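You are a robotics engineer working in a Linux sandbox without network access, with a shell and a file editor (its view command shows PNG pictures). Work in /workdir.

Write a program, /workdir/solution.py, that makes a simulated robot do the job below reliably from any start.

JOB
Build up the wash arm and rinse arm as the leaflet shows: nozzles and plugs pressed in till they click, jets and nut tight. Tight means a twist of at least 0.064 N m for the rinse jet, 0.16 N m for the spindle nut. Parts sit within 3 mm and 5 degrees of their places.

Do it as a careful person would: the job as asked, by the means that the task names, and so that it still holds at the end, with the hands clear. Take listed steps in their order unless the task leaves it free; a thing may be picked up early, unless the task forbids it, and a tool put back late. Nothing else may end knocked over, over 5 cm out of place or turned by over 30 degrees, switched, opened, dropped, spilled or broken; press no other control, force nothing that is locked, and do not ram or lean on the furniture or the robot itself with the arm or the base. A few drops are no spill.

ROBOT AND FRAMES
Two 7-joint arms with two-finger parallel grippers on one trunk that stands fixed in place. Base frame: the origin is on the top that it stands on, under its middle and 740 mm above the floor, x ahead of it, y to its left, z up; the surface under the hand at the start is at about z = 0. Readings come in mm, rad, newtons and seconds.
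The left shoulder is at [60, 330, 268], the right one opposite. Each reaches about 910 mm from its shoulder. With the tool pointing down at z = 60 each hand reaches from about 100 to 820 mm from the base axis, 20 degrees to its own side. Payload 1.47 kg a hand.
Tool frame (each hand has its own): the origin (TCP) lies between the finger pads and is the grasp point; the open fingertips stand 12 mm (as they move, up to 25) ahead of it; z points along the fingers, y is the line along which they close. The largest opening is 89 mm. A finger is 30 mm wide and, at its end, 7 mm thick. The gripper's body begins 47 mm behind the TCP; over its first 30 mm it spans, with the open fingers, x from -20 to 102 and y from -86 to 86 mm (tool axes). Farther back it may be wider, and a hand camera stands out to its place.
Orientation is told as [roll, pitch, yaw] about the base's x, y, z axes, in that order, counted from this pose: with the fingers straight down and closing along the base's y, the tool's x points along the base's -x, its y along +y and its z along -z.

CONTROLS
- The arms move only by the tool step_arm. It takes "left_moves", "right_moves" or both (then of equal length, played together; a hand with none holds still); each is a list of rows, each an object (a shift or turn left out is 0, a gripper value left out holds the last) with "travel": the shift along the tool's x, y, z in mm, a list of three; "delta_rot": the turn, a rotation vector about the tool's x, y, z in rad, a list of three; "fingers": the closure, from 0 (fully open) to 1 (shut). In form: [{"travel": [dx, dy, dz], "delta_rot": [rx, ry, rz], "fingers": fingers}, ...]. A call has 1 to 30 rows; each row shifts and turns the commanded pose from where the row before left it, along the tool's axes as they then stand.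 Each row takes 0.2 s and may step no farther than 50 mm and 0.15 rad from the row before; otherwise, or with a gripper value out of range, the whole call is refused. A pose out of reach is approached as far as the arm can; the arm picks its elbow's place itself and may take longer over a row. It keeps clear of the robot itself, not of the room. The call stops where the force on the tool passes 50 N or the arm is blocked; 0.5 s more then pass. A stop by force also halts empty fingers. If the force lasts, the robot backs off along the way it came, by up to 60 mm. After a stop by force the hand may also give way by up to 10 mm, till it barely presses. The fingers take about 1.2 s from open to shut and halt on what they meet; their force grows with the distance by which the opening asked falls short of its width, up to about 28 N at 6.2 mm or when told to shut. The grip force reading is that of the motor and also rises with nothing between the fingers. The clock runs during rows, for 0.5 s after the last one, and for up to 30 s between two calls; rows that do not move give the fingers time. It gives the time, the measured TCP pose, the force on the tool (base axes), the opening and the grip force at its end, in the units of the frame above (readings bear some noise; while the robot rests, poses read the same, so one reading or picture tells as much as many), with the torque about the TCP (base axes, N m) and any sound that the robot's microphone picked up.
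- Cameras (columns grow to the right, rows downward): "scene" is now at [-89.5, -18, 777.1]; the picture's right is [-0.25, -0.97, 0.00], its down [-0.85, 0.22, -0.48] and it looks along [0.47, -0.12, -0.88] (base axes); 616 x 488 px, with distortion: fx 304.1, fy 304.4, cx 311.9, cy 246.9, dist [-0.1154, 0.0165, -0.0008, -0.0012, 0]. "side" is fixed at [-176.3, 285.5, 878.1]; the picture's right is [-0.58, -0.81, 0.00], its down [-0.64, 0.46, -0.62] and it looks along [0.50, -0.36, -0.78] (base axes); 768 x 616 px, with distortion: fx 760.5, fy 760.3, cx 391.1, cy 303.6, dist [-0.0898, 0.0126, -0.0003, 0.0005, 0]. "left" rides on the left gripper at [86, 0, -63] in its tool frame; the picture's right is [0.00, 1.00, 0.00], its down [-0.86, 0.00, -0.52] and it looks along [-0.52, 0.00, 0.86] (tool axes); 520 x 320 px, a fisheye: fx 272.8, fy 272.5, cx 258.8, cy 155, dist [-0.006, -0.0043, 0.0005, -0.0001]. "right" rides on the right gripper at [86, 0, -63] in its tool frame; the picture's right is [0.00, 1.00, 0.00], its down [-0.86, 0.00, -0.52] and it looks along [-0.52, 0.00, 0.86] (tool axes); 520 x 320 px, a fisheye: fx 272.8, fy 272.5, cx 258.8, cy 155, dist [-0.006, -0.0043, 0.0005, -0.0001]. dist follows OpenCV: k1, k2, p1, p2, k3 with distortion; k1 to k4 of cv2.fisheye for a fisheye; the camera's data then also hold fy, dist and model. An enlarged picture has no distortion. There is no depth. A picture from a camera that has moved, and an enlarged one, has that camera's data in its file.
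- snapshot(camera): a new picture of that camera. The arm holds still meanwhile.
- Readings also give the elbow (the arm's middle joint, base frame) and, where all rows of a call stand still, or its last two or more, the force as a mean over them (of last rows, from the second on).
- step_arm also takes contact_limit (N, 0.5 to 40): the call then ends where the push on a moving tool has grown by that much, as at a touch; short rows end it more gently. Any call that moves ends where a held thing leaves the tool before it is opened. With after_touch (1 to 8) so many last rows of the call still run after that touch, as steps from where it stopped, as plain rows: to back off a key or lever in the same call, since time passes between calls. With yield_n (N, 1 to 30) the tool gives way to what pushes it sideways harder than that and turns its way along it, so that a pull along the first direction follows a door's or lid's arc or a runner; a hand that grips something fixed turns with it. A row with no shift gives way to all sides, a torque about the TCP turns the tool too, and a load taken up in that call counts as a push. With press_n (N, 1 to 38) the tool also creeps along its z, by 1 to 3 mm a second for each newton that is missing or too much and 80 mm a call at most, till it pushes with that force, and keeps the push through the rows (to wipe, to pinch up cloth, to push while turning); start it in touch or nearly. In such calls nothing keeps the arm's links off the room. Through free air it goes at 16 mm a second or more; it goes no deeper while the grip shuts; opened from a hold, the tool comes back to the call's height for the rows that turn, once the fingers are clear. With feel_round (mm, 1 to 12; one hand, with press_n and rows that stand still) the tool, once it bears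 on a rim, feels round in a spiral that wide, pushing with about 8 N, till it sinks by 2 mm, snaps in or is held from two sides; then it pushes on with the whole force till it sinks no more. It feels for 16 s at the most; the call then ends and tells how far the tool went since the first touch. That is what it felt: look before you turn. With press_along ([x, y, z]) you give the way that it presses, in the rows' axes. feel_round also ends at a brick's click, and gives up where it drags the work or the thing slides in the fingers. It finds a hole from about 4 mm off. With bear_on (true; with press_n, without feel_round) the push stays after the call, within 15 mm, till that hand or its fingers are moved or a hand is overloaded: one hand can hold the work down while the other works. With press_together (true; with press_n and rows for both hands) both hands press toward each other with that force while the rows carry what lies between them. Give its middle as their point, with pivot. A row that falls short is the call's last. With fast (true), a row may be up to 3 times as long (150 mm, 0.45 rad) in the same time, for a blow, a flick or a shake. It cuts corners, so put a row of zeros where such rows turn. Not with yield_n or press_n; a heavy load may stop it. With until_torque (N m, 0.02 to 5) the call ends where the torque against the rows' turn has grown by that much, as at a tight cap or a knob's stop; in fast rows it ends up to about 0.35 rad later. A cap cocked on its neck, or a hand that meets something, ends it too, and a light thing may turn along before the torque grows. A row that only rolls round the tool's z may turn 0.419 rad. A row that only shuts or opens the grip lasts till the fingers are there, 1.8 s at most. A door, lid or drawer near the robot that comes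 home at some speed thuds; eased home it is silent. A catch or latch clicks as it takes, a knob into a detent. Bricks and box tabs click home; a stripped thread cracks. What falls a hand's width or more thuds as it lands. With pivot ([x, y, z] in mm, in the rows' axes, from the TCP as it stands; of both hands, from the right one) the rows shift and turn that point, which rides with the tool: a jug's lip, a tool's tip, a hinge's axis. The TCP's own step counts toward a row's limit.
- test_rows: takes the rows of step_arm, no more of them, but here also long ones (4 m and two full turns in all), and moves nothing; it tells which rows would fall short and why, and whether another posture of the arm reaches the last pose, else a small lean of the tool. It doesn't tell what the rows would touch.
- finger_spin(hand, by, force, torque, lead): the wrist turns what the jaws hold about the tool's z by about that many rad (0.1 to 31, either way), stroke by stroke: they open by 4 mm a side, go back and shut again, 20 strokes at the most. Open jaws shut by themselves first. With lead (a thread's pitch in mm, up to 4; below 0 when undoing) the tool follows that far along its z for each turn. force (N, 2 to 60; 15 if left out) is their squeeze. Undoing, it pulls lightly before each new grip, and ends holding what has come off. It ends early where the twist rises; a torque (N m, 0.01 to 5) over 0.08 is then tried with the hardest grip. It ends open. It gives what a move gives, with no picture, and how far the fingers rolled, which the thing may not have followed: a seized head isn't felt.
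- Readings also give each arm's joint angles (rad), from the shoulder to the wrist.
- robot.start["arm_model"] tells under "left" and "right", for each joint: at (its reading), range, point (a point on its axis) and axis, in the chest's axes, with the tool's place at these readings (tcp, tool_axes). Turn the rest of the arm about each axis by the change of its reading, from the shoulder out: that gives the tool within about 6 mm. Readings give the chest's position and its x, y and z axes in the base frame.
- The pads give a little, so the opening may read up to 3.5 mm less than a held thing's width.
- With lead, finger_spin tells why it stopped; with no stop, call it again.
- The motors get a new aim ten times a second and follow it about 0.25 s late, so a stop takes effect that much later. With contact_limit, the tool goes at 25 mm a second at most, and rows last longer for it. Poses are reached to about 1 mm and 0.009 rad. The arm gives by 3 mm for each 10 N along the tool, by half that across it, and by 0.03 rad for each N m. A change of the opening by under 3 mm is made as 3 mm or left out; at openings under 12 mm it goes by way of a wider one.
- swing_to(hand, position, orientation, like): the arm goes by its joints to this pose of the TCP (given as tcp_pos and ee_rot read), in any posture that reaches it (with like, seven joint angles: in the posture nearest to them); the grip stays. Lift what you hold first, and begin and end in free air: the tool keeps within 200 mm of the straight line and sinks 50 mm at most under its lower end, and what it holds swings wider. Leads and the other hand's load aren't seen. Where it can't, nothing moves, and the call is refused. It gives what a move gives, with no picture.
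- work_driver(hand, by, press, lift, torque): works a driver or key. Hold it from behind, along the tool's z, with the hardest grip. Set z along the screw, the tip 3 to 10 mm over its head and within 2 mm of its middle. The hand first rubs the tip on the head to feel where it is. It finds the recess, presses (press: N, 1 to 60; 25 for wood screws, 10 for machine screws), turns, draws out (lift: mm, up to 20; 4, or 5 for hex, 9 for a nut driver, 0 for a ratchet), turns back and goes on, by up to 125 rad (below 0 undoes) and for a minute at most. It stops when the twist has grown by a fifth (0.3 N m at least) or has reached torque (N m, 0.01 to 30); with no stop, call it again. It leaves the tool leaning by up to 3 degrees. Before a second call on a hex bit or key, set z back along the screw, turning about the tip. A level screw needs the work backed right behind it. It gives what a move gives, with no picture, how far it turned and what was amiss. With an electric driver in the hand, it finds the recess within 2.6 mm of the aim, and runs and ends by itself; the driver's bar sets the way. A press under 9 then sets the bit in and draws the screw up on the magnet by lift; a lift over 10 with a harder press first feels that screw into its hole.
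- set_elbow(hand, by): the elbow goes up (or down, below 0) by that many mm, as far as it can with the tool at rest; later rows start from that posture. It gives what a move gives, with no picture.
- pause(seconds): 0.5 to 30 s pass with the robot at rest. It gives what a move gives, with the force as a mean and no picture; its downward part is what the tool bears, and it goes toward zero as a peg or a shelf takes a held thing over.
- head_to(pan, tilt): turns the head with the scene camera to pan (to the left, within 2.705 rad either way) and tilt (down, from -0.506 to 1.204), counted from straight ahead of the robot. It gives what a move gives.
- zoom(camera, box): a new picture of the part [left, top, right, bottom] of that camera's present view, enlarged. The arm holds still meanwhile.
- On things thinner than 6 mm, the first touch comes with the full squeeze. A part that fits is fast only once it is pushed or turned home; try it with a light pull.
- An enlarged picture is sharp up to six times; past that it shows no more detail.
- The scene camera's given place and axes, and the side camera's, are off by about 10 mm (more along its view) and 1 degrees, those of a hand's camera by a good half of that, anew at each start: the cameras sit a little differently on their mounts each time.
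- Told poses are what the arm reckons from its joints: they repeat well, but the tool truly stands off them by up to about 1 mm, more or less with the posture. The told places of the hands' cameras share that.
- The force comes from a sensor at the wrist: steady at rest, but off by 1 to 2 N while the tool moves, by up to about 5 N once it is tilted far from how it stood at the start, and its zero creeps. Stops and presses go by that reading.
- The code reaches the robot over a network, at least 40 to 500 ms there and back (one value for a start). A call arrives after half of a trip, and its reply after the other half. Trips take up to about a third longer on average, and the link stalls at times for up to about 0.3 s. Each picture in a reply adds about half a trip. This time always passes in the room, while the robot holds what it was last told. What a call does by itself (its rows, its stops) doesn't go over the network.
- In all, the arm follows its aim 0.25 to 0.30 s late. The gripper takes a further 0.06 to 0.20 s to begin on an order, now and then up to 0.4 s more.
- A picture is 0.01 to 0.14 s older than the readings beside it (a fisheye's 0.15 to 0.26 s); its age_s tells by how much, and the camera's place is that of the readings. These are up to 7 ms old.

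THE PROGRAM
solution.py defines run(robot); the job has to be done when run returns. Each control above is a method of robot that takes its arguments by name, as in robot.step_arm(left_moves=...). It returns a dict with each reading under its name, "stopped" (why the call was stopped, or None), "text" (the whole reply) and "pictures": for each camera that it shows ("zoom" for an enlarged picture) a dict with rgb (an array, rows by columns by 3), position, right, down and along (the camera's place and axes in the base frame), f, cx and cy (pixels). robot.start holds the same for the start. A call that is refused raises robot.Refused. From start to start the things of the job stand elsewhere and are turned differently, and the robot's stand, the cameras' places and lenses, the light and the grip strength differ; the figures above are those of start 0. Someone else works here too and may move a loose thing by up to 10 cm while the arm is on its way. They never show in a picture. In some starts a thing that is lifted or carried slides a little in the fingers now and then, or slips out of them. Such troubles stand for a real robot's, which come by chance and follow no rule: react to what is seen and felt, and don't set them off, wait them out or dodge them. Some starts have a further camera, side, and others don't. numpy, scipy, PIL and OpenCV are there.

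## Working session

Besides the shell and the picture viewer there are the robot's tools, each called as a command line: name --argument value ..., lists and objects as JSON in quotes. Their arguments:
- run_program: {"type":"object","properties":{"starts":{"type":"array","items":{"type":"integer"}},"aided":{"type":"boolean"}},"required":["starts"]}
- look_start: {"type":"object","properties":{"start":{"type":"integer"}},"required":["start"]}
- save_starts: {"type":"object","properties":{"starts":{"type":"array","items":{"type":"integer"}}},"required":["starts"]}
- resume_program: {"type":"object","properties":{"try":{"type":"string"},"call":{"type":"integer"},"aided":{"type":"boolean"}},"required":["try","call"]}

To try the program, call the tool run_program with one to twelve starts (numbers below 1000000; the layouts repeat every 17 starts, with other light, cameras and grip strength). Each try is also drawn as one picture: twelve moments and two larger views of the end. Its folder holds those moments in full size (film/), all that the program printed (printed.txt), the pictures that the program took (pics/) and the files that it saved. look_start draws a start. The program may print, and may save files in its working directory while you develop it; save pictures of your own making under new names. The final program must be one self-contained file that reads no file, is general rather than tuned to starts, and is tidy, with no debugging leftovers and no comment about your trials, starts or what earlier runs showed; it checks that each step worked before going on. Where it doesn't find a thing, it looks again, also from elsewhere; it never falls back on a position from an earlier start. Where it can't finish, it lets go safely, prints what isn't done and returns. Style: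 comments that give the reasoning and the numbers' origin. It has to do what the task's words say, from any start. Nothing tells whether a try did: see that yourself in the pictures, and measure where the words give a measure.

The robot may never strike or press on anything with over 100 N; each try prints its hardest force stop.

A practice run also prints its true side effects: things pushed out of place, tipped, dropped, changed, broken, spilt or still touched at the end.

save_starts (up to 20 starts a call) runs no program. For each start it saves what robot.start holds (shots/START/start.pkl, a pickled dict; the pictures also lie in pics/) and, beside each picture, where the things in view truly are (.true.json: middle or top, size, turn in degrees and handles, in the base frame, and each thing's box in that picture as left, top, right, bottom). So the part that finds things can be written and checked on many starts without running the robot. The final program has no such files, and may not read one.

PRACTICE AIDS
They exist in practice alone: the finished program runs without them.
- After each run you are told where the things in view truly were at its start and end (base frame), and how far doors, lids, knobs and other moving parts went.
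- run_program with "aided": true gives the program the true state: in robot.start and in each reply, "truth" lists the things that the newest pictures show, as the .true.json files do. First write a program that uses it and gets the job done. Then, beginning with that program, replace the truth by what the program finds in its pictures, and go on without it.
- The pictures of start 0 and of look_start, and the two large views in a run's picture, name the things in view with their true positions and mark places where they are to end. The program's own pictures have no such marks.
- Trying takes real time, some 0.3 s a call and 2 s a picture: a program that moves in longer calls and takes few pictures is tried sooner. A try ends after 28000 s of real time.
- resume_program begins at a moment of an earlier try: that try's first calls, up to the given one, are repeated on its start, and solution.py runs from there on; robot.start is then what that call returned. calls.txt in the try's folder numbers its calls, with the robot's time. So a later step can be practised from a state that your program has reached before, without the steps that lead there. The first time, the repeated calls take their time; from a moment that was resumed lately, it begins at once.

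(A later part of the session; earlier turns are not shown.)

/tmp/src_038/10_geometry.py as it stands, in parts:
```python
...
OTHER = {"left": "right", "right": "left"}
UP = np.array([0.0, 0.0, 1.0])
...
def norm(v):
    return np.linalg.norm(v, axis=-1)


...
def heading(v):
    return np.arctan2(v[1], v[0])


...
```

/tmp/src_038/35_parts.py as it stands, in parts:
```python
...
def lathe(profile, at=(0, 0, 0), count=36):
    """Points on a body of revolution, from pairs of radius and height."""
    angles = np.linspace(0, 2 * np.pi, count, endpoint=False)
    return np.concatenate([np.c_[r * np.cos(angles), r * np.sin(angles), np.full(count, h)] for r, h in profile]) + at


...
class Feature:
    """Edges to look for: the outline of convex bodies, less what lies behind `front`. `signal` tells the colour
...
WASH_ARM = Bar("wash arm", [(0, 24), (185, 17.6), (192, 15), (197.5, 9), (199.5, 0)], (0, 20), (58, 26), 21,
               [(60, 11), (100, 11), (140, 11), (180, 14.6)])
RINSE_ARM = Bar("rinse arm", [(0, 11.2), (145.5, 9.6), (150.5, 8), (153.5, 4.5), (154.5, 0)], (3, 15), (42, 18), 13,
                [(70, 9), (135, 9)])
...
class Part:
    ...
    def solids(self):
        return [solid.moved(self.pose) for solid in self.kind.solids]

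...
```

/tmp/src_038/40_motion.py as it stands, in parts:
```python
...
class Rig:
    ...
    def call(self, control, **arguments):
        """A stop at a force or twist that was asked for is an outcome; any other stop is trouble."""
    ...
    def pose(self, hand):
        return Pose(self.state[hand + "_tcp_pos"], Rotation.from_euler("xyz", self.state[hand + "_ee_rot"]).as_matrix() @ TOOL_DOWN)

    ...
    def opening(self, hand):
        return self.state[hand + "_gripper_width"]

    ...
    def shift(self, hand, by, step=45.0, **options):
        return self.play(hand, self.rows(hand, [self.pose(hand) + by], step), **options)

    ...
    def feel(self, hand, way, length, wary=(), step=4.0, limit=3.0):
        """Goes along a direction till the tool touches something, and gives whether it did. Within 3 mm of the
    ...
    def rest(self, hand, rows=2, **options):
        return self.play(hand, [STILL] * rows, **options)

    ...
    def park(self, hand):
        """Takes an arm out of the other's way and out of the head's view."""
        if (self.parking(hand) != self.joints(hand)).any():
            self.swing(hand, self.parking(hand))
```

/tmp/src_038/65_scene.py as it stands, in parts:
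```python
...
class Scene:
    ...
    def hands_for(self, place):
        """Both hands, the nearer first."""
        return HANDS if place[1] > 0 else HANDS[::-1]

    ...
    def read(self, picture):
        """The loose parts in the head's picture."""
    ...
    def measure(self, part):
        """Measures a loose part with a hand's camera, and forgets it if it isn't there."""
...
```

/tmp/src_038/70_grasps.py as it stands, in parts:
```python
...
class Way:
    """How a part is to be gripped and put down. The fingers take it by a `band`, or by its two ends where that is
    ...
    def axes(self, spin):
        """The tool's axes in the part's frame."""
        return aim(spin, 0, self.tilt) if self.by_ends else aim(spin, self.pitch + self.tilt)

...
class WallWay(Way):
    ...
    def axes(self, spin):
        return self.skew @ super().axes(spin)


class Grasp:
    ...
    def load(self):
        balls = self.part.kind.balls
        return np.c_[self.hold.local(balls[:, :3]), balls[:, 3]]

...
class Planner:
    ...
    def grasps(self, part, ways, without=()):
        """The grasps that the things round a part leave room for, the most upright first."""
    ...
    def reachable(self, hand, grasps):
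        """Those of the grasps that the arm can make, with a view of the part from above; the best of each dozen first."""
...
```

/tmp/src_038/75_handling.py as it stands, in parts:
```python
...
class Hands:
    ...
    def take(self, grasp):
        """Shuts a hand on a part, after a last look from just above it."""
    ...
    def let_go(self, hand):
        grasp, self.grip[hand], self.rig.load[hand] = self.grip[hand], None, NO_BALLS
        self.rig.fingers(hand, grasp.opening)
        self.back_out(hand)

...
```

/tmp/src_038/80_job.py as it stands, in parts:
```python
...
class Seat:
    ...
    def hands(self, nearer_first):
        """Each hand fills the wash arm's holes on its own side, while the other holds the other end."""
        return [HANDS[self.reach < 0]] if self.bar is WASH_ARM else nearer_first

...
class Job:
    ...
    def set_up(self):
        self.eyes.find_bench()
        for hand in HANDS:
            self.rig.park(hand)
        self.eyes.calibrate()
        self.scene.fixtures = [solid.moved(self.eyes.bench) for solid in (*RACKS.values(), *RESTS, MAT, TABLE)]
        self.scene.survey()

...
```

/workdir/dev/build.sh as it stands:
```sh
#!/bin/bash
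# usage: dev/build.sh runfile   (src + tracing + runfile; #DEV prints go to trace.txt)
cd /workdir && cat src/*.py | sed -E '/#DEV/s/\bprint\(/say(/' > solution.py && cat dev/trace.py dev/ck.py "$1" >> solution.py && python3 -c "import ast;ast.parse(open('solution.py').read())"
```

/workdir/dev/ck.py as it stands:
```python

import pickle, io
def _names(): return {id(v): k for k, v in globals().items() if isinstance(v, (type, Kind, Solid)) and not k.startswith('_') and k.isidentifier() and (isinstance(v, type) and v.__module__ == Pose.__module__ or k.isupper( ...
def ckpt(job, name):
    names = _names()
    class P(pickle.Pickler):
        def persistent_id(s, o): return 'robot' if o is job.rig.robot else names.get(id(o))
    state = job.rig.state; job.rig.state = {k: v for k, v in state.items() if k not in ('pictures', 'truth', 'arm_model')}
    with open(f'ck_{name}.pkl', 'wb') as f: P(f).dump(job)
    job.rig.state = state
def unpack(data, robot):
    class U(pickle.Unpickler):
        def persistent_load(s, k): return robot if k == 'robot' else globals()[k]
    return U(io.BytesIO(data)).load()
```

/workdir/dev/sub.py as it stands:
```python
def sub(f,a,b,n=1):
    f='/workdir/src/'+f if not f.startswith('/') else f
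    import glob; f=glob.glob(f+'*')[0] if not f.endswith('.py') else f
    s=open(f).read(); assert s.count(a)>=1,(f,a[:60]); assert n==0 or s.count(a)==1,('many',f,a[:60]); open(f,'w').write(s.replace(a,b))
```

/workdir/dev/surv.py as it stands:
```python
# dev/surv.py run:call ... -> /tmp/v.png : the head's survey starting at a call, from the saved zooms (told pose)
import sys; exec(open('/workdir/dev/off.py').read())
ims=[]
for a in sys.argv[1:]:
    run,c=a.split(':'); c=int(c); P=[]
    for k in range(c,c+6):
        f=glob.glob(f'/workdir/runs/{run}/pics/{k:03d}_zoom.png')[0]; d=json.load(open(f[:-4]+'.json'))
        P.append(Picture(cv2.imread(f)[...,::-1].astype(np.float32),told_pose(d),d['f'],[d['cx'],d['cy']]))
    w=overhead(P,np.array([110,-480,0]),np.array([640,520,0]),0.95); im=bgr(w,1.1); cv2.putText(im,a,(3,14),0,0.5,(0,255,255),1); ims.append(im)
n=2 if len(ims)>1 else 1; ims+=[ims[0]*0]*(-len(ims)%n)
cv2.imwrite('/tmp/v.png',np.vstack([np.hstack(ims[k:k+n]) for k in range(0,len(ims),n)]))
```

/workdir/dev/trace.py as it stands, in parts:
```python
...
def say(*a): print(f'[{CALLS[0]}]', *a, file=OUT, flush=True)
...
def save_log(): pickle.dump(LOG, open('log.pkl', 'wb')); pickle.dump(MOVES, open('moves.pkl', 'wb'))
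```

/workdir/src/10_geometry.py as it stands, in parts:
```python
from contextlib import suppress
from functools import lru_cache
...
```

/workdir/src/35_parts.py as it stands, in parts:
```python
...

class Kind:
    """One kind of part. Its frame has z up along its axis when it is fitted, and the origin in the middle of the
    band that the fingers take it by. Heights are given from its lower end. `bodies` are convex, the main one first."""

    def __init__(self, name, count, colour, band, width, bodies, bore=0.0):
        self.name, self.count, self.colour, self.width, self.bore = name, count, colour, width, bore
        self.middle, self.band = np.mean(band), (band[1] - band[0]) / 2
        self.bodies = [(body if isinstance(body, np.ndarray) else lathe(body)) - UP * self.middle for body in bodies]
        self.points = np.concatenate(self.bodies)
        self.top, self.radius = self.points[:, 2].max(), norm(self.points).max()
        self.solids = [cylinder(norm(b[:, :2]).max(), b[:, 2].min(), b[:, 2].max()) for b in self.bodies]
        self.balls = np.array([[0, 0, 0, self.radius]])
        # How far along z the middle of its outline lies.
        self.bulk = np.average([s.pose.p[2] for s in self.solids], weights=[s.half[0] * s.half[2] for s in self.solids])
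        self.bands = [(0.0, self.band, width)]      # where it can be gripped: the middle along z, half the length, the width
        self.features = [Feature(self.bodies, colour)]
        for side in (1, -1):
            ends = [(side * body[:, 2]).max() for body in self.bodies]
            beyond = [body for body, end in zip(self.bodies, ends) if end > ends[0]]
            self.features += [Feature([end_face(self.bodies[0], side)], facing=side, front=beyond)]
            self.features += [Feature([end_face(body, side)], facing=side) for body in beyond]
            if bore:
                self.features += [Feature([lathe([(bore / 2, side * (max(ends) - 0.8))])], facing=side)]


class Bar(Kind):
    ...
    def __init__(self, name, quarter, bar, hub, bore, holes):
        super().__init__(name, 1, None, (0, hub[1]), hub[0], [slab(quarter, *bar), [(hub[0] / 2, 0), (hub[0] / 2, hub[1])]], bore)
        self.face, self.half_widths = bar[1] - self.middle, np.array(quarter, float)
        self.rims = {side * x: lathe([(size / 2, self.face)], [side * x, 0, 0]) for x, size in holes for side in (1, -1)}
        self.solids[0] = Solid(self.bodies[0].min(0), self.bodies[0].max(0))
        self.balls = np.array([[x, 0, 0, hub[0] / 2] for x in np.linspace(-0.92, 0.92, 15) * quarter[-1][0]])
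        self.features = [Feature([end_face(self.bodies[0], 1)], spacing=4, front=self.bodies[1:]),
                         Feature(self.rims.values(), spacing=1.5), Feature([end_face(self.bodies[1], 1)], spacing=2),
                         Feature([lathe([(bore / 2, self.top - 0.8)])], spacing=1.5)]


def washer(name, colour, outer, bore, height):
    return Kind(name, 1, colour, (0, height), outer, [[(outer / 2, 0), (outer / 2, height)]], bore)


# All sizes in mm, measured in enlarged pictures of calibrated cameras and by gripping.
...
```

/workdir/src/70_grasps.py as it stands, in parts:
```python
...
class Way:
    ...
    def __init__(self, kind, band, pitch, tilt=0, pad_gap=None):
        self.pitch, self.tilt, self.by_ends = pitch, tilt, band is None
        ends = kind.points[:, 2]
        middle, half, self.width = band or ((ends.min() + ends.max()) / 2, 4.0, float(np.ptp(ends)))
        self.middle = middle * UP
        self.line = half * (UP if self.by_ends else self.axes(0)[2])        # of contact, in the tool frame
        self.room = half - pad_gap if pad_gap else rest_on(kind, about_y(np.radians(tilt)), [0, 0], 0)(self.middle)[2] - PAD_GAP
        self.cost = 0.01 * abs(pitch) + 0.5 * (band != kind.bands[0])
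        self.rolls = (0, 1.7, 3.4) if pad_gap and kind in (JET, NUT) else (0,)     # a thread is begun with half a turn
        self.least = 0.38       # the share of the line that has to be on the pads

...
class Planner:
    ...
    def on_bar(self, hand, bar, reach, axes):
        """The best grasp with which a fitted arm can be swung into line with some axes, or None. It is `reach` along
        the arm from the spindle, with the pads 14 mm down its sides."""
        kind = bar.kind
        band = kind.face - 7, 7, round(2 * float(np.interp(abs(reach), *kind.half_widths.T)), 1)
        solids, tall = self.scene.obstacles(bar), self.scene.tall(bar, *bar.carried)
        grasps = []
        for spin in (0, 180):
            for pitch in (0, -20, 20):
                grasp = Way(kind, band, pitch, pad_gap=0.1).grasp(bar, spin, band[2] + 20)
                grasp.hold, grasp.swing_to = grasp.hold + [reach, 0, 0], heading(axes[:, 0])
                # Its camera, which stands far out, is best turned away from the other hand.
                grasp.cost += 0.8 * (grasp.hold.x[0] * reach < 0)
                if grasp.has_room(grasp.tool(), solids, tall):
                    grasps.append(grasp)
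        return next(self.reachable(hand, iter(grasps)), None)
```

View /tmp/v.png

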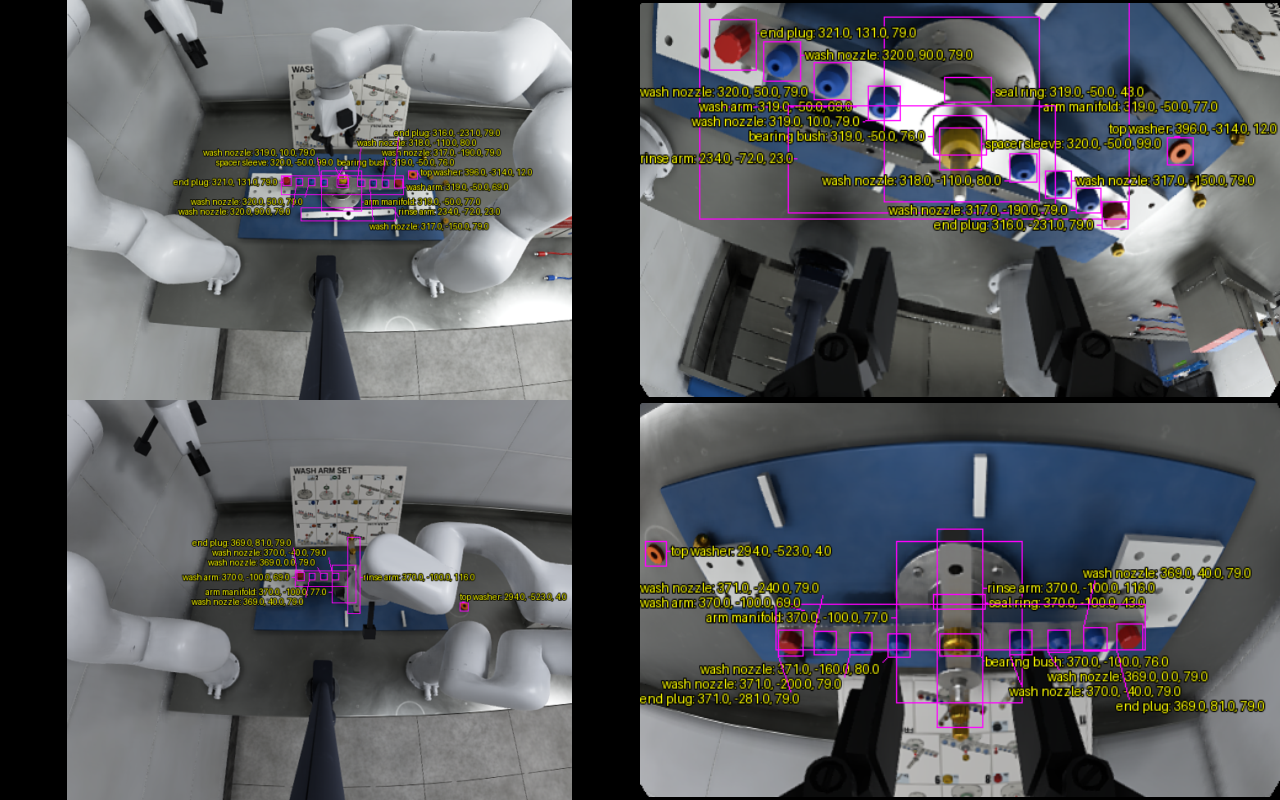

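```bash
cd /workdir; for s in 80 70 74 68; do ls runs/038_start$s/pics | wc -l; ls runs/038_start$s/pics | grep png | sort -n | tail -n +50 | tr '\n' ' ' | sed 's/_zoom.png//g' | cut -c1-900; echo; done
```

```text
1048
214 215 219 223 226 229 232 236 240 250 258 264 267 272 281 289 293 296 301 310 324 327 332 347 348 349 350 351 352 355 358 361 364 368 371 373 374 375 376 377 378 381 384 392 398 406 409 412 417 420 423 429 432 435 440 443 447 453 456 459 464 467 470 476 481 485 490 496 497 498 499 500 501 504 507 510 513 516 519 521 522 523 524 525 526 530 533 537 540 544 547 550 556 559 562 567 570 573 578 581 585 590 593 596 601 604 607 613 618 622 627 632 633 634 635 636 637 640 644 647 650 653 656 658 659 660 661 662 663 666 669 674 678 683 686 689 694 697 700 705 708 712 717 720 726 731 734 737 742 746 753 758 763 767 772 776 777 778 779 780 782 785 791 794 797 800 803 806 807 808 809 810 811 814 817 823 826 831 834 837 842 845 848 853 857 863 868 871 877 882 885 894 902 905 912 917 921 925 930 934 935 936 937 938 939 942 946 949 952 955 958 960 961 962 963 964 965 968 971 976 979 984 987 990 996 

1358
243 257 266 279 280 281 282 283 284 288 291 295 298 303 310 314 325 343 350 359 375 380 384 391 402 410 416 430 441 473 480 484 504 516 519 530 539 549 555 570 578 614 617 624 638 651 661 677 678 679 680 681 682 686 689 695 698 707 719 728 738 742 753 760 763 774 782 811 814 819 828 836 842 858 867 896 904 912 925 934 941 945 957 964 969 984 994 1024 1027 1033 1054 1064 1067 1076 1091 1098 1103 1119 1126 1151 1158 1168 1185 1193 1215 1218 1222 1233 1240 1267 1274 1281 1291 1306 1312 1318 1325 1341 1342 1343 1344 1345 1346 1349 1352 1355 1358 1362 1365 1368 1369 1370 1371 1372 1373 1376 1379 1384 1387 1394 1401 1404 1407 1412 1415 1418 1423 1426 1429 1435 1438 1442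 1447 1450 1453 1460 1464 1473 1477 1481 1485 1489 1490 1491 1492 1493 1494 1497 1500 1503 1506 1509 1512 1515 1516 1517 1518 1519 1520 1527 1530 1535 1538 1541 1546 1549 1552 1557 1560 1563 1568 1571 1574 1580 1583 1586 1591 15

854
180 186 197 215 222 225 229 239 260 265 268 273 282 291 296 299 304 313 333 336 340 344 354 373 377 380 385 397 398 399 400 401 402 406 412 418 421 426 429 433 444 458 465 474 489 500 504 510 525 535 538 552 561 593 596 603 615 622 627 637 645 674 678 685 694 702 705 715 722 752 755 763 776 786 791 800 813 823 831 843 850 878 881 885 894 903 921 922 923 924 925 926 930 933 936 939 944 947 951 961 968 973 985 993 1022 1025 1029 1041 1048 1053 1069 1078 1107 1110 1114 1124 1133 1139 1152 1159 1183 1189 1193 1208 1209 1210 1211 1212 1213 1217 1220 1226 1229 1233 1236 1240 1252 1261 1264 1271 1284 1291 1294 1305 1321 1322 1323 1324 1325 1326 1329 1332 1337 1340 1346 1351 1357 1372 1382 1391 1394 1404 1413 1439 1448 1463 1466 1469 1473 1485 1486 1487 1488 1489 1490 1493 1499 1502 1509 1512 1518 1524 1545 1546 1547 1548 1549 1550 1553 1556 1559 1562 1564 1565 1566 1567 1568 1569 1573 1576 1583

1286
252 261 278 281 287 296 310 324 327 333 344 351 354 367 377 407 410 414 424 433 436 444 458 466 469 479 488 520 526 532 547 554 557 568 576 612 615 627 646 655 658 666 677 684 692 708 715 743 746 753 771 779 784 796 803 833 836 840 849 859 864 879 886 920 923 929 940 949 974 977 981 994 1005 1032 1039 1043 1060 1076 1079 1082 1091 1106 1134 1135 1136 1137 1138 1139 1142 1145 1148 1151 1154 1155 1156 1157 1158 1159 1162 1183 1187 1190 1194 1207 1214 1240 1248 1254 1266 1273 1277 1286 1310 1333 1336 1344 1363 1367 1375 1376 1377 1378 1379 1380 1384 1387 1390 1393 1396 1399 1402 1405 1410 1421 1428 1431 1442 1451 1475 1476 1477 1478 1479 1480 1483 1486 1489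 1495 1498 1501 1506 1509 1513 1518 1521 1525 1532 1536 1539 1544 1548 1551 1556 1560 1567 1573 1578 1579 1580 1581 1582 1583 1586 1589 1592 1595 1597 1598 1599 1600 1601 1602 1605 1608 1611 1615 1618 1621 1626 1629 1637 1645 1648 1652 16
```

```bash
cd /workdir; python3 - <<'E'
s=open('dev/surv.py').read()
s=s.replace("    for k in range(c,c+6):\n        f=glob.glob(f'/workdir/runs/{run}/pics/{k:03d}_zoom.png')[0];","    Z=[int(l.split()[0]) for l in open(f'/workdir/runs/{run}/calls.txt') if l.strip().endswith('zoom')]; F=sorted(glob.glob(f'/workdir/runs/{run}/pics/*_zoom.png'),key=lambda f:int(f.split('/')[-1].split('_')[0]))\n    for k in range(c,c+6):\n        f=F[Z.index(k)];")
open('dev/surv.py','w').write(s)
E
python3 dev/surv.py 038_start80:305 038_start70:1270 038_start74:1413 038_start74:1471 038_start74:1574 038_start68:1395
```

```text
(no output)
```

View /tmp/v.png

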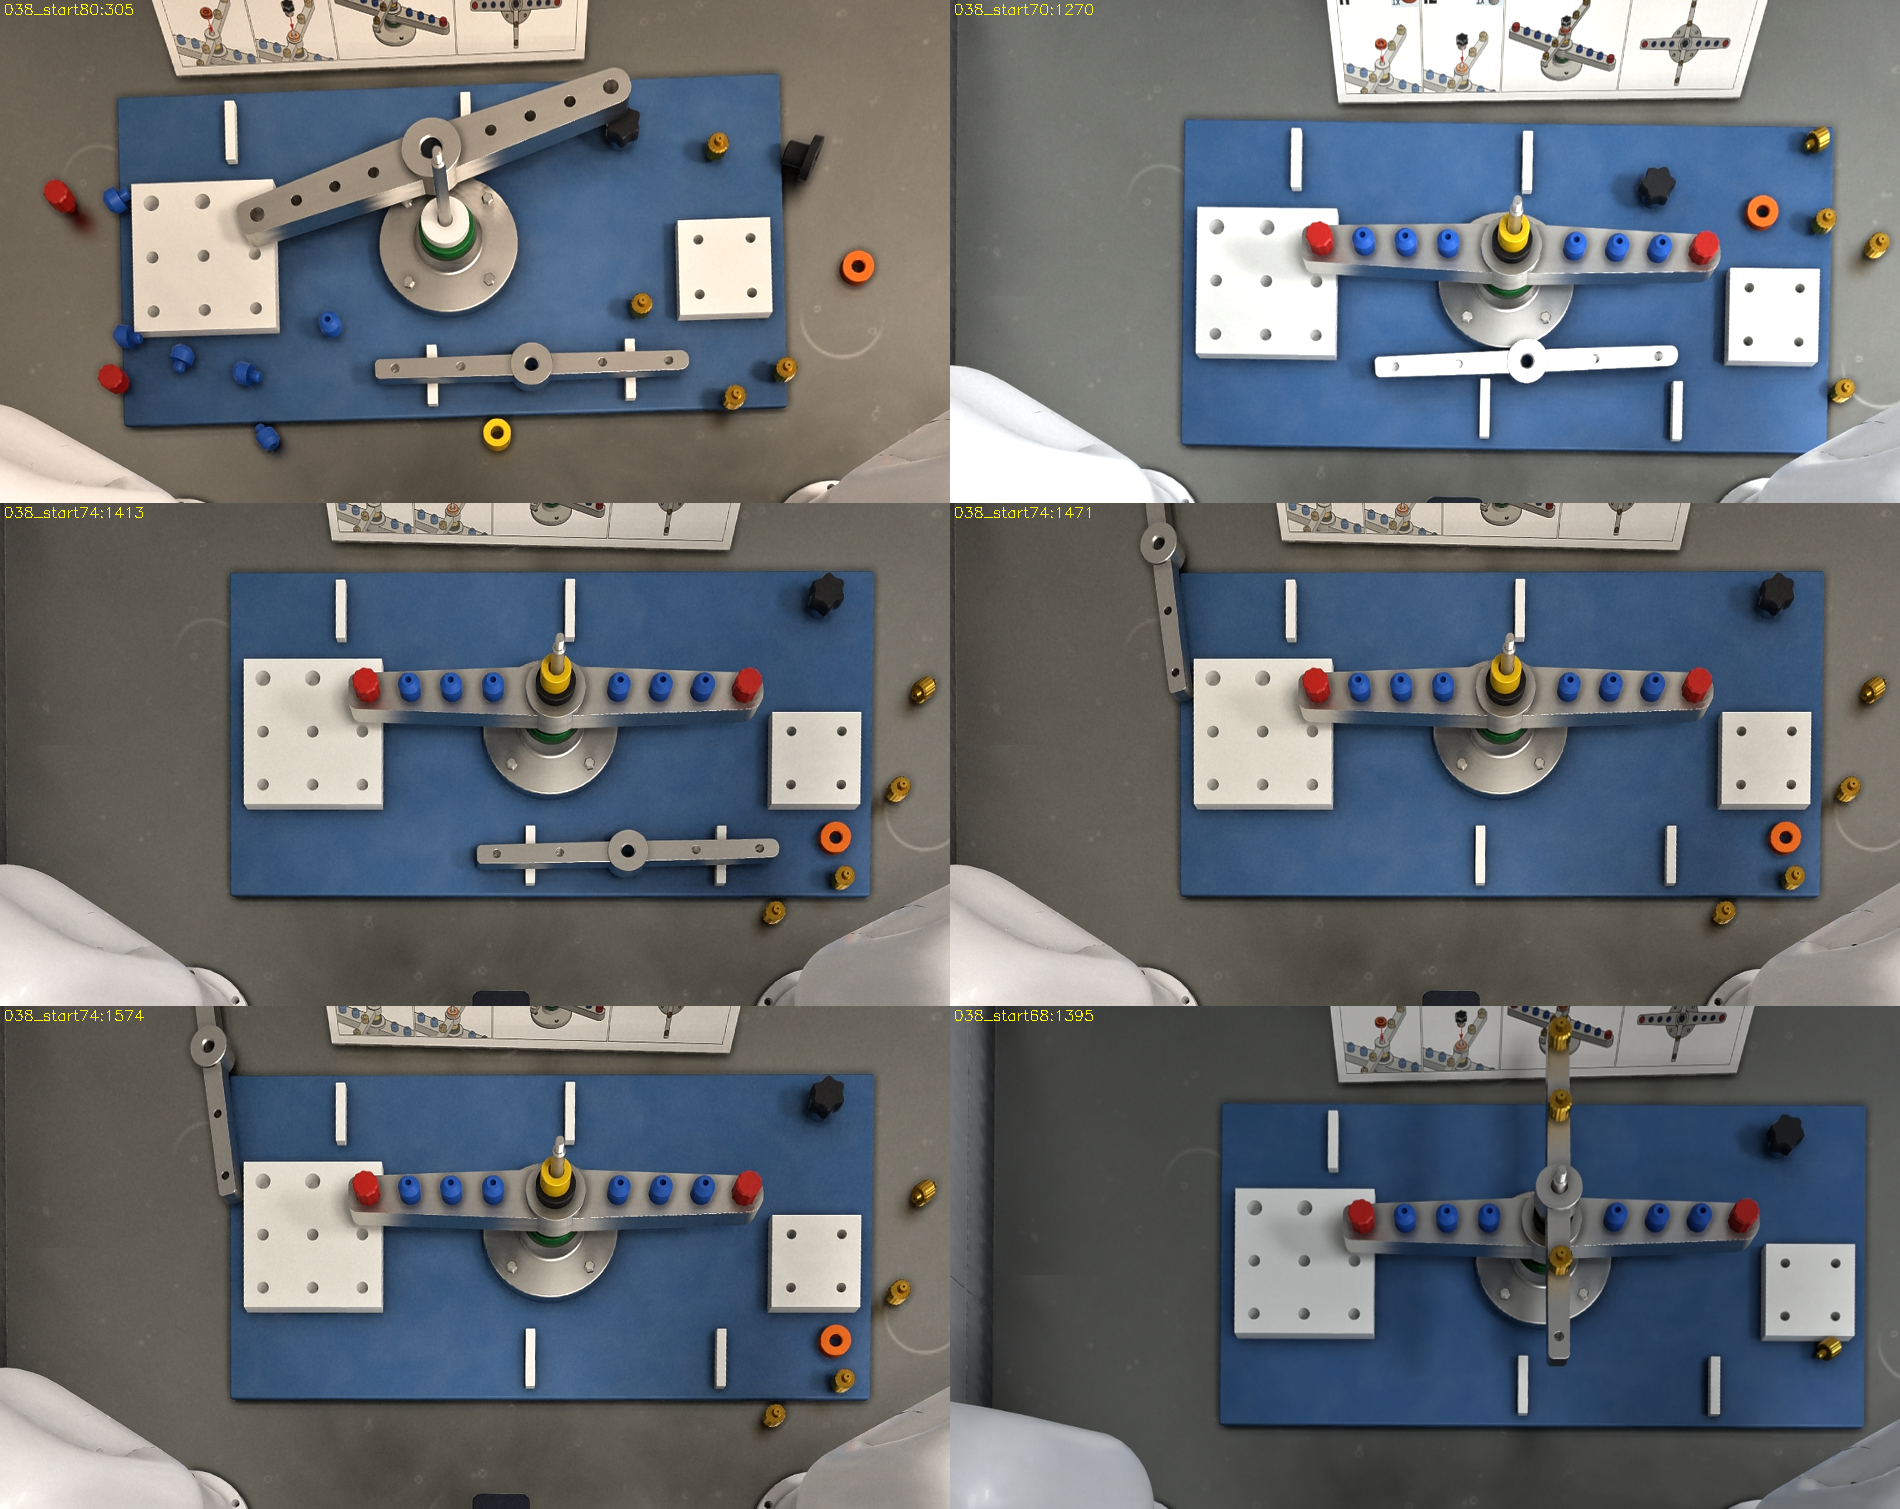

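```bash
cd /workdir; ls -d runs/033_* runs/03[4-7]*; cat > /tmp/st.py <<'E'
import re,glob,pickle,numpy as np,collections,sys
S=collections.defaultdict(list)
for d in sorted(glob.glob(f'/workdir/runs/{sys.argv[1]}_*')):
    try: M={m[0]:m for m in pickle.load(open(d+'/moves.pkl','rb'))}
    except Exception as e: print(d,e); continue
    cur=None
    for l in open(d+'/trace.txt'):
        m=re.match(r'\[(\d+)\] (.*)',l)
        if not m: continue
        c,t=int(m[1]),m[2]
        if t.startswith('take'):
            w=t.split(); 
            if cur is None or 'grip' not in cur or not w[2].startswith(('wash[','rinse[')): cur=dict(hand=w[1],kind=w[2].split('[')[0],aside=False)
            else: cur['held']=True
        elif t.strip().startswith('grip') and cur is not None and 'grip' not in cur: cur['grip']=c
        elif t.startswith('put down') and cur: cur['aside']=True
        elif t.startswith('TROUBLE'): cur=None
        elif t.strip().startswith('in hand') and cur and 'grip' in cur:
            ms=[M[k] for k in range(cur['grip'],c+1) if k in M]; h=cur['hand']
            P=np.array([m[3][h+'_tcp_pos'] for m in ms if h+'_tcp_pos' in m[3]]); T=[m[3]['time_s'] for m in ms if 'time_s' in m[3]]
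            S[cur['kind'],cur['aside']].append((sum(m[1]=='swing_to' and m[2]['hand']==h for m in ms),T[-1]-T[0],P[:,2].max(),np.linalg.norm(np.diff(P,axis=0),axis=1).sum())); cur=None
for k,v in sorted(S.items()):
    v=np.array(v); print(k,len(v),'swung %.0f%%'%(100*(v[:,0]>0).mean()),'legs',v[:,0].mean().round(1),'t',np.percentile(v[:,1],[50,90]).round(),'z',np.percentile(v[:,2],[50,90]).round(),'len',np.percentile(v[:,3],[50,90]).round())
E
python3 /tmp/st.py 033; python3 -c "
import json;d=json.load(open('/workdir/shots/14/pics/000_scene.true.json'));print([t for t in d['things'] if 'arm' in t['name']])"
```

```text
runs/033_start51
runs/033_start52
runs/033_start53
runs/033_start54
runs/033_start56
runs/033_start57
runs/033_start59
runs/033_start60
runs/033_start61
runs/033_start62
runs/033_start64
runs/033_start65
runs/034_start53
runs/035_start2
runs/036_start2
runs/037_start2
('bush', False) 12 swung 25% legs 1.6 t [ 7. 13.] z [218. 241.] len [278. 353.]
('bush', True) 9 swung 44% legs 1.8 t [ 7. 12.] z [ 94. 229.] len [236. 472.]
('jet', False) 44 swung 82% legs 4.9 t [30. 38.] z [206. 404.] len [ 697. 1133.]
('jet', True) 19 swung 63% legs 3.0 t [10. 15.] z [118. 205.] len [303. 521.]
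('nozzle', False) 71 swung 49% legs 1.2 t [26. 33.] z [154. 415.] len [ 406. 1069.]
('nozzle', True) 108 swung 56% legs 2.7 t [10. 14.] z [112. 270.] len [353. 710.]
('nut', False) 11 swung 36% legs 1.3 t [10. 12.] z [213. 214.] len [381. 396.]
('nut', True) 1 swung 0% legs 0.0 t [8. 8.] z [95. 95.] len [89. 89.]
('plug', False) 22 swung 64% legs 1.9 t [25. 30.] z [333. 414.] len [ 800. 1005.]
('plug', True) 15 swung 33% legs 2.7 t [ 8. 17.] z [ 98. 268.] len [333. 993.]
('rinse', False) 11 swung 18% legs 0.4 t [10. 12.] z [204. 214.] len [288. 397.]
('rinse', True) 1 swung 0% legs 0.0 t [8. 8.] z [113. 113.] len [568. 568.]
('seal', False) 12 swung 0% legs 0.0 t [7. 8.] z [217. 217.] len [248. 276.]
('seal', True) 1 swung 100% legs 3.0 t [9. 9.] z [133. 133.] len [603. 603.]
('spacer', False) 11 swung 9% legs 0.6 t [7. 8.] z [208. 210.] len [258. 316.]
('spacer', True) 7 swung 14% legs 0.3 t [6. 7.] z [98. 98.] len [166. 256.]
('thrust', False) 12 swung 8% legs 0.4 t [6. 8.] z [216. 217.] len [243. 298.]
('top', False) 11 swung 36% legs 2.5 t [ 9. 14.] z [212. 316.] len [487. 808.]
('top', True) 2 swung 50% legs 3.0 t [ 8. 10.] z [163. 216.] len [414. 570.]
('wash', False) 12 swung 25% legs 1.3 t [ 7. 15.] z [214. 300.] len [288. 665.]
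[{'name': 'arm manifold', 'centre': [370.0, 0.0, 77.0], 'size': [140.0, 140.0, 138.0], 'yaw': -90.0, 'tilt': 0, 'foot_top_z': [8.0, 146.0], 'box': [316, 214, 364, 263]}, {'name': 'wash arm', 'centre': [495.0, 100.0, 29.0], 'size': [396.0, 58.0, 26.0], 'yaw': -90.0, 'tilt': 0, 'foot_top_z': [16.0, 42.0], 'box': [248, 188, 376, 215]}, {'name': 'rinse arm', 'centre': [193.0, 47.0, 20.0], 'size': [306.0, 42.0, 18.0], 'yaw': -116.0, 'tilt': 5, 'foot_top_z': [0.0, 41.0], 'box': [267, 261, 367, 331]}]
```

```bash
cd /workdir; cat dev/sub.py; cat dev/r_short.py; cat dev/tr.sh dev/t.sh; grep -n "bands\|\.band\b" src/*.py dev/mock.py | cut -c1-170
```

```text
def sub(f,a,b,n=1):
    f='/workdir/src/'+f if not f.startswith('/') else f
    import glob; f=glob.glob(f+'*')[0] if not f.endswith('.py') else f
    s=open(f).read(); assert s.count(a)>=1,(f,a[:60]); assert n==0 or s.count(a)==1,('many',f,a[:60]); open(f,'w').write(s.replace(a,b))
def run(robot):
    job = Job(robot)
    job.seats = [s for s in job.seats if not s.bar or (s.kind is NOZZLE and s.reach in (140,)) or (s.kind is PLUG and s.reach < 0) or (s.kind is JET and s.reach in (70, -135))]
    try:
        job.run()
    except Exception as e:
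        say(traceback.format_exc()); print('FAIL', repr(e)); ckpt(job, 'fail')
    say('END t', job.rig.state['time_s'], 'real', round(time.time() - T0), 'cpu', round(time.process_time()))
    save_log()
#!/bin/bash
# dev/tr.sh run [from-call [to-call]]
awk -v a=${2:-0} -v b=${3:-99999} '/^\[[0-9]+\]/{n=substr($1,2,length($1)-2)+0} n>=a && n<=b' /workdir/runs/$1/trace.txt | grep -v '^  File\|^    \|Traceback\|^$\|as was asked' | sed -E 's/ +/ /g; s/\[ /[/g; s/ \]/]/g' | cut -c1-${W:-200}
t () 
{ 
    n=$(grep "TROUBLE" runs/$1/trace.txt | sed -n "$2p" | sed -E 's/\[([0-9]+)\].*/\1/');
    W=${W:-170} dev/tr.sh $1 $((n-$3)) $((n+$4));
    echo
}
src/35_parts.py:80:        self.middle, self.band = np.mean(band), (band[1] - band[0]) / 2
src/35_parts.py:88:        self.bands = [(0.0, self.band, width)]      # where it can be gripped: the middle along z, half the length, the width
src/35_parts.py:130:    stemmed.bands.append((stemmed.solids[1].pose.p[2], stemmed.solids[1].half[2] - 1, 2 * stemmed.solids[1].half[0]))
src/70_grasps.py:25:        self.cost = 0.01 * abs(pitch) + 0.5 * (band != kind.bands[0])
src/70_grasps.py:196:            way = Way(kind, kind.bands[0], pitch, pad_gap=seat.pad_gap)
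src/70_grasps.py:207:            return [Way(kind, band, pitch) for band in kind.bands for pitch in PITCHES]
src/70_grasps.py:208:        if len(kind.bands) == 1:
src/70_grasps.py:212:        return ([Way(kind, band, pitch, tilt) for band in kind.bands for pitch in PITCHES for tilt in (lying, -lying)]
src/75_handling.py:110:                    for angle in (0, -0.2, 0.2) for drop in np.arange(-3, 2 * kind.band + 4, 3)]
```

```bash
cd /workdir; python3 - <<'E'
exec(open('/workdir/dev/sub.py').read())
sub('35','''        self.bands = [(0.0, self.band, width)]      # where it can be gripped: the middle along z, half the length, the width''',
'''        self.bands = [Band(0, 0, self.band, width)]''')
sub('35','''class Kind:
    """One kind''','''# Where the fingers can take a part: the middle along its x and z, half the length along z, and the width.
Band = namedtuple("Band", "x z half width")


class Kind:
    """One kind''')
sub('35','stemmed.bands.append((stemmed','stemmed.bands.append(Band(0, stemmed')
sub('35','''                         Feature([lathe([(bore / 2, self.top - 0.8)])], spacing=1.5)]
''','''                         Feature([lathe([(bore / 2, self.top - 0.8)])], spacing=1.5)]

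    def band_at(self, reach, half=None):
        """The bar's sides at some distance from the hub, or only their top `2 * half` mm."""
        half = half or self.solids[0].half[2]
        return Band(reach, self.face - half, half, round(2 * float(np.interp(abs(reach), *self.half_widths.T)), 1))
''')
sub('00','from contextlib','from collections import namedtuple\nfrom contextlib')
sub('70','''        middle, half, self.width = band or ((ends.min() + ends.max()) / 2, 4.0, float(np.ptp(ends)))
        self.middle = middle * UP
''','''        x, z, half, self.width = band or (0, (ends.min() + ends.max()) / 2, 4.0, float(np.ptp(ends)))
        self.middle = np.array([x, 0.0, z])
''')
sub('70','''        band = kind.face - 7, 7, round(2 * float(np.interp(abs(reach), *kind.half_widths.T)), 1)
''','''        band = kind.band_at(reach, 7)
''')
sub('70','''grasp(bar, spin, band[2] + 20)
                grasp.hold, grasp.swing_to = grasp.hold + [reach, 0, 0], heading(axes[:, 0])''','''grasp(bar, spin, band.width + 20)
                grasp.swing_to = heading(axes[:, 0])''')
E
cat > /tmp/r.py <<'E'
def run(robot):
    job = Job(robot); job.set_up(); rig, scene, hands, planner = job.rig, job.scene, job.hands, job.planner
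    def tr(kind, hand):
        d = robot.snapshot(camera='scene'); CALLS[0] += 1
        return [(t['centre'], t['yaw'], t['tilt'], t['foot_top_z']) for t in d['truth'] if t['name'] == kind.name], rig.state[hand + '_torque'], rig.opening(hand)
    try:
        for kind, reaches in ((WASH_ARM, (48, 70, 100)), (RINSE_ARM, (40, 70, 100, 135))):
            for reach in reaches:
                scene.measure(next(p for p in scene.loose if p.kind is kind)); part = next(p for p in scene.loose if p.kind is kind)
                hand = scene.hands_for(part.pose.p)[0]
                grasp = next(planner.reachable(hand, planner.grasps(part, [Way(kind, kind.band_at(s * reach), 0) for s in (1, -1)])), None)
                if not grasp: say('none', reach); continue
                home = part.pose
                rig.park(OTHER[hand]); hands.take(grasp); scene.loose.remove(part); rig.load[hand] = grasp.load(); rig.rest(hand, 2)
                say('XX', kind.name, reach, 'before', tr(kind, hand))
                rig.shift(hand, UP * 14, 3); rig.rest(hand, 2); say('XX  14', tr(kind, hand))
                rig.shift(hand, UP * 50, 25); rig.rest(hand, 2); say('XX  64', tr(kind, hand))
                d = part.pose.y * 20
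                rig.shift(hand, d, 25); rig.shift(hand, -d, 25); rig.call('pause', seconds=8); say('XX  later', tr(kind, hand))
                rig.feel(hand, -UP, 66, [64], limit=8)
                scene.loose.append(part); hands.let_go(hand)
    except Exception: say(traceback.format_exc())
    save_log()
E
dev/build.sh /tmp/r.py
```

```text
Traceback (most recent call last):
  File "<stdin>", line 20, in <module>
  File "<string>", line 4, in sub
AssertionError: ('/workdir/src/00_head.py', 'from contextlib')
```

run_program --starts '[2,5]' --aided true

```text
start 2: the program crashed; ended at 0 s after 0 calls; force stops 0; side effects: none; picture: runs/039_start2/film.png
truly, at the start (base frame, mm): arm manifold middle [320.0, -50.0, 77.0], turned -90.0 degrees; seal ring middle [278.0, 71.0, 12.0], turned -80.0 degrees; thrust washer middle [355.0, 75.0, 12.0], turned 90.0 degrees; wash arm middle [445.0, 50.0, 29.0], turned -90.0 degrees; bearing bush middle [265.0, -175.0, 24.0], turned 90.0 degrees; spacer sleeve middle [207.0, 82.0, 16.0], turned -113.0 degrees; rinse arm middle [190.0, -130.0, 25.0], turned -90.0 degrees; top washer middle [396.0, -314.0, 12.0], turned -26.0 degrees; wash nozzle middle [155.0, 121.0, 19.0], turned 90.0 degrees; wash nozzle middle [272.0, 288.0, 19.0], turned 75.0 degrees; wash nozzle middle [191.0, 173.0, 19.0], turned -10.0 degrees; wash nozzle middle [118.0, 175.0, 10.0], turned -138.0 degrees; wash nozzle middle [310.0, 301.0, 11.0], turned -4.0 degrees; wash nozzle middle [210.0, 322.0, 11.0], turned -18.0 degrees; end plug middle [372.0, 318.0, 13.0], turned 57.0 degrees; end plug middle [214.0, 270.0, 21.0], turned 55.0 degrees
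truly, at the end (base frame, mm): arm manifold middle [320.0, -50.0, 77.0], turned -90.0 degrees; seal ring middle [278.0, 71.0, 12.0], turned -80.0 degrees; thrust washer middle [355.0, 75.0, 12.0], turned 90.0 degrees; wash arm middle [445.0, 50.0, 29.0], turned -90.0 degrees; bearing bush middle [265.0, -175.0, 24.0], turned 90.0 degrees; spacer sleeve middle [207.0, 82.0, 16.0], turned -113.0 degrees; rinse arm middle [190.0, -130.0, 25.0], turned -90.0 degrees; top washer middle [396.0, -314.0, 12.0], turned -26.0 degrees; wash nozzle middle [155.0, 121.0, 19.0], turned 90.0 degrees; wash nozzle middle [272.0, 288.0, 19.0], turned 75.0 degrees; wash nozzle middle [191.0, 173.0, 19.0], turned -10.0 degrees; wash nozzle middle [118.0, 175.0, 10.0], turned -138.0 degrees; wash nozzle middle [310.0, 301.0, 11.0], turned -4.0 degrees; wash nozzle middle [210.0, 322.0, 11.0], turned -18.0 degrees; end plug middle [372.0, 318.0, 13.0], turned 57.0 degrees; end plug middle [214.0, 270.0, 21.0], turned 55.0 degrees
Traceback (most recent call last):
  File "solution.py", line 439, in <module>
    Band = namedtuple("Band", "x z half width")
           ^^^^^^^^^^
NameError: name 'namedtuple' is not defined

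start 5: the program crashed; ended at 0 s after 0 calls; force stops 0; side effects: none; picture: runs/039_start5/film.png
truly, at the start (base frame, mm): arm manifold middle [370.0, 50.0, 77.0], turned -90.0 degrees; seal ring middle [333.0, 184.0, 12.0], turned -157.0 degrees; thrust washer middle [405.0, 175.0, 12.0], turned 90.0 degrees; wash arm middle [495.0, 150.0, 29.0], turned -90.0 degrees; bearing bush middle [378.0, -78.0, 24.0], turned 22.0 degrees; spacer sleeve middle [255.0, -65.0, 16.0], turned 121.0 degrees; rinse arm middle [226.0, 157.0, 22.0], turned 103.0 degrees; top washer middle [202.0, -167.0, 12.0], turned 149.0 degrees; wash nozzle middle [319.0, 423.0, 11.0], turned 107.0 degrees; wash nozzle middle [310.0, 298.0, 23.0], turned 90.0 degrees; wash nozzle middle [372.0, 443.0, 11.0], turned 61.0 degrees; wash nozzle middle [256.0, 384.0, 18.0], turned -53.0 degrees; wash nozzle middle [311.0, 383.0, 18.0], turned -71.0 degrees; wash nozzle middle [365.0, 246.0, 23.0], turned 90.0 degrees; end plug middle [427.0, 410.0, 13.0], turned -116.0 degrees; end plug middle [420.0, 298.0, 23.0], turned 90.0 degrees
truly, at the end (base frame, mm): arm manifold middle [370.0, 50.0, 77.0], turned -90.0 degrees; seal ring middle [333.0, 184.0, 12.0], turned -157.0 degrees; thrust washer middle [405.0, 175.0, 12.0], turned 90.0 degrees; wash arm middle [495.0, 150.0, 29.0], turned -90.0 degrees; bearing bush middle [378.0, -78.0, 24.0], turned 22.0 degrees; spacer sleeve middle [255.0, -65.0, 16.0], turned 121.0 degrees; rinse arm middle [226.0, 157.0, 22.0], turned 103.0 degrees; top washer middle [202.0, -167.0, 12.0], turned 149.0 degrees; wash nozzle middle [319.0, 423.0, 11.0], turned 107.0 degrees; wash nozzle middle [310.0, 298.0, 23.0],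 turned 90.0 degrees; wash nozzle middle [372.0, 443.0, 11.0], turned 61.0 degrees; wash nozzle middle [256.0, 384.0, 18.0], turned -53.0 degrees; wash nozzle middle [311.0, 383.0, 18.0], turned -71.0 degrees; wash nozzle middle [365.0, 246.0, 23.0], turned 90.0 degrees; end plug middle [427.0, 410.0, 13.0], turned -116.0 degrees; end plug middle [420.0, 298.0, 23.0], turned 90.0 degrees
Traceback (most recent call last):
  File "solution.py", line 439, in <module>
    Band = namedtuple("Band", "x z half width")
           ^^^^^^^^^^
NameError: name 'namedtuple' is not defined
```

```bash
cd /workdir; python3 - <<'E'
exec(open('/workdir/dev/sub.py').read())
sub('10','from contextlib','from collections import namedtuple\nfrom contextlib')
sub('70','''        middle, half, self.width = band or ((ends.min() + ends.max()) / 2, 4.0, float(np.ptp(ends)))
        self.middle = middle * UP
''','''        x, z, half, self.width = band or (0, (ends.min() + ends.max()) / 2, 4.0, float(np.ptp(ends)))
        self.middle = np.array([x, 0.0, z])
''')
sub('70','''        band = kind.face - 7, 7, round(2 * float(np.interp(abs(reach), *kind.half_widths.T)), 1)
''','''        band = kind.band_at(reach, 7)
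''')
sub('70','''grasp(bar, spin, band[2] + 20)
                grasp.hold, grasp.swing_to = grasp.hold + [reach, 0, 0], heading(axes[:, 0])''','''grasp(bar, spin, band.width + 20)
                grasp.swing_to = heading(axes[:, 0])''')
E
dev/build.sh /tmp/r.py; cd /tmp; python3 -c "
import runpy; g=runpy.run_path('/workdir/solution.py'); print(g['WASH_ARM'].band_at(48), g['RINSE_ARM'].band_at(100), g['NOZZLE'].bands)"
```

```text
Band(x=48, z=np.float64(-3.0), half=np.float64(10.0), width=44.7) Band(x=100, z=np.float64(0.0), half=np.float64(6.0), width=20.2) [Band(x=0, z=0, half=5.75, width=20.8), Band(x=0, z=np.float64(-10.75), half=np.float64(4.0), width=np.float64(10.200000000000001))]
```

run_program --starts '[2]' --aided true

```text
start 2: the program ran to its end; ended at 164 s after 134 calls; force stops 0; side effects: none; picture: runs/040_start2/film.png
truly, at the start (base frame, mm): arm manifold middle [320.0, -50.0, 77.0], turned -90.0 degrees; seal ring middle [278.0, 71.0, 12.0], turned -80.0 degrees; thrust washer middle [355.0, 75.0, 12.0], turned 90.0 degrees; wash arm middle [445.0, 50.0, 29.0], turned -90.0 degrees; bearing bush middle [265.0, -175.0, 24.0], turned 90.0 degrees; spacer sleeve middle [207.0, 82.0, 16.0], turned -113.0 degrees; rinse arm middle [190.0, -130.0, 25.0], turned -90.0 degrees; top washer middle [396.0, -314.0, 12.0], turned -26.0 degrees; wash nozzle middle [155.0, 121.0, 19.0], turned 90.0 degrees; wash nozzle middle [272.0, 288.0, 19.0], turned 75.0 degrees; wash nozzle middle [191.0, 173.0, 19.0], turned -10.0 degrees; wash nozzle middle [118.0, 175.0, 10.0], turned -138.0 degrees; wash nozzle middle [310.0, 301.0, 11.0], turned -4.0 degrees; wash nozzle middle [210.0, 322.0, 11.0], turned -18.0 degrees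; end plug middle [372.0, 318.0, 13.0], turned 57.0 degrees; end plug middle [214.0, 270.0, 21.0], turned 55.0 degrees
truly, at the end (base frame, mm): arm manifold middle [320.0, -50.0, 77.0], turned -90.0 degrees; seal ring middle [278.0, 71.0, 12.0], turned -80.0 degrees; thrust washer middle [355.0, 75.0, 12.0], turned 90.0 degrees; wash arm middle [445.0, 50.0, 29.0], turned -90.0 degrees; bearing bush middle [265.0, -175.0, 24.0], turned 90.0 degrees; spacer sleeve middle [207.0, 82.0, 16.0], turned -113.0 degrees; rinse arm middle [190.0, -130.0, 25.0], turned -90.0 degrees; top washer middle [396.0, -314.0, 12.0], turned -26.0 degrees; wash nozzle middle [155.0, 121.0, 19.0], turned 90.0 degrees; wash nozzle middle [272.0, 288.0, 19.0], turned 75.0 degrees; wash nozzle middle [191.0, 173.0, 19.0], turned -10.0 degrees; wash nozzle middle [118.0, 175.0, 10.0], turned -138.0 degrees; wash nozzle middle [310.0, 301.0, 11.0], turned -4.0 degrees; wash nozzle middle [210.0, 322.0, 11.0], turned -18.0 degrees; end plug middle [372.0, 318.0, 13.0], turned 57.0 degrees; end plug middle [214.0, 270.0, 21.0], turned 55.0 degrees
```

```bash
cd /workdir; grep -A30 "Traceback" runs/040_start2/trace.txt; grep "XX\|none\|grip" runs/040_start2/trace.txt | cut -c1-200
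```

```text
[86] none 48
[95] none 70
[104] none 100
[116] none 40
[122] none 70
[128] none 100
[134] none 135
```

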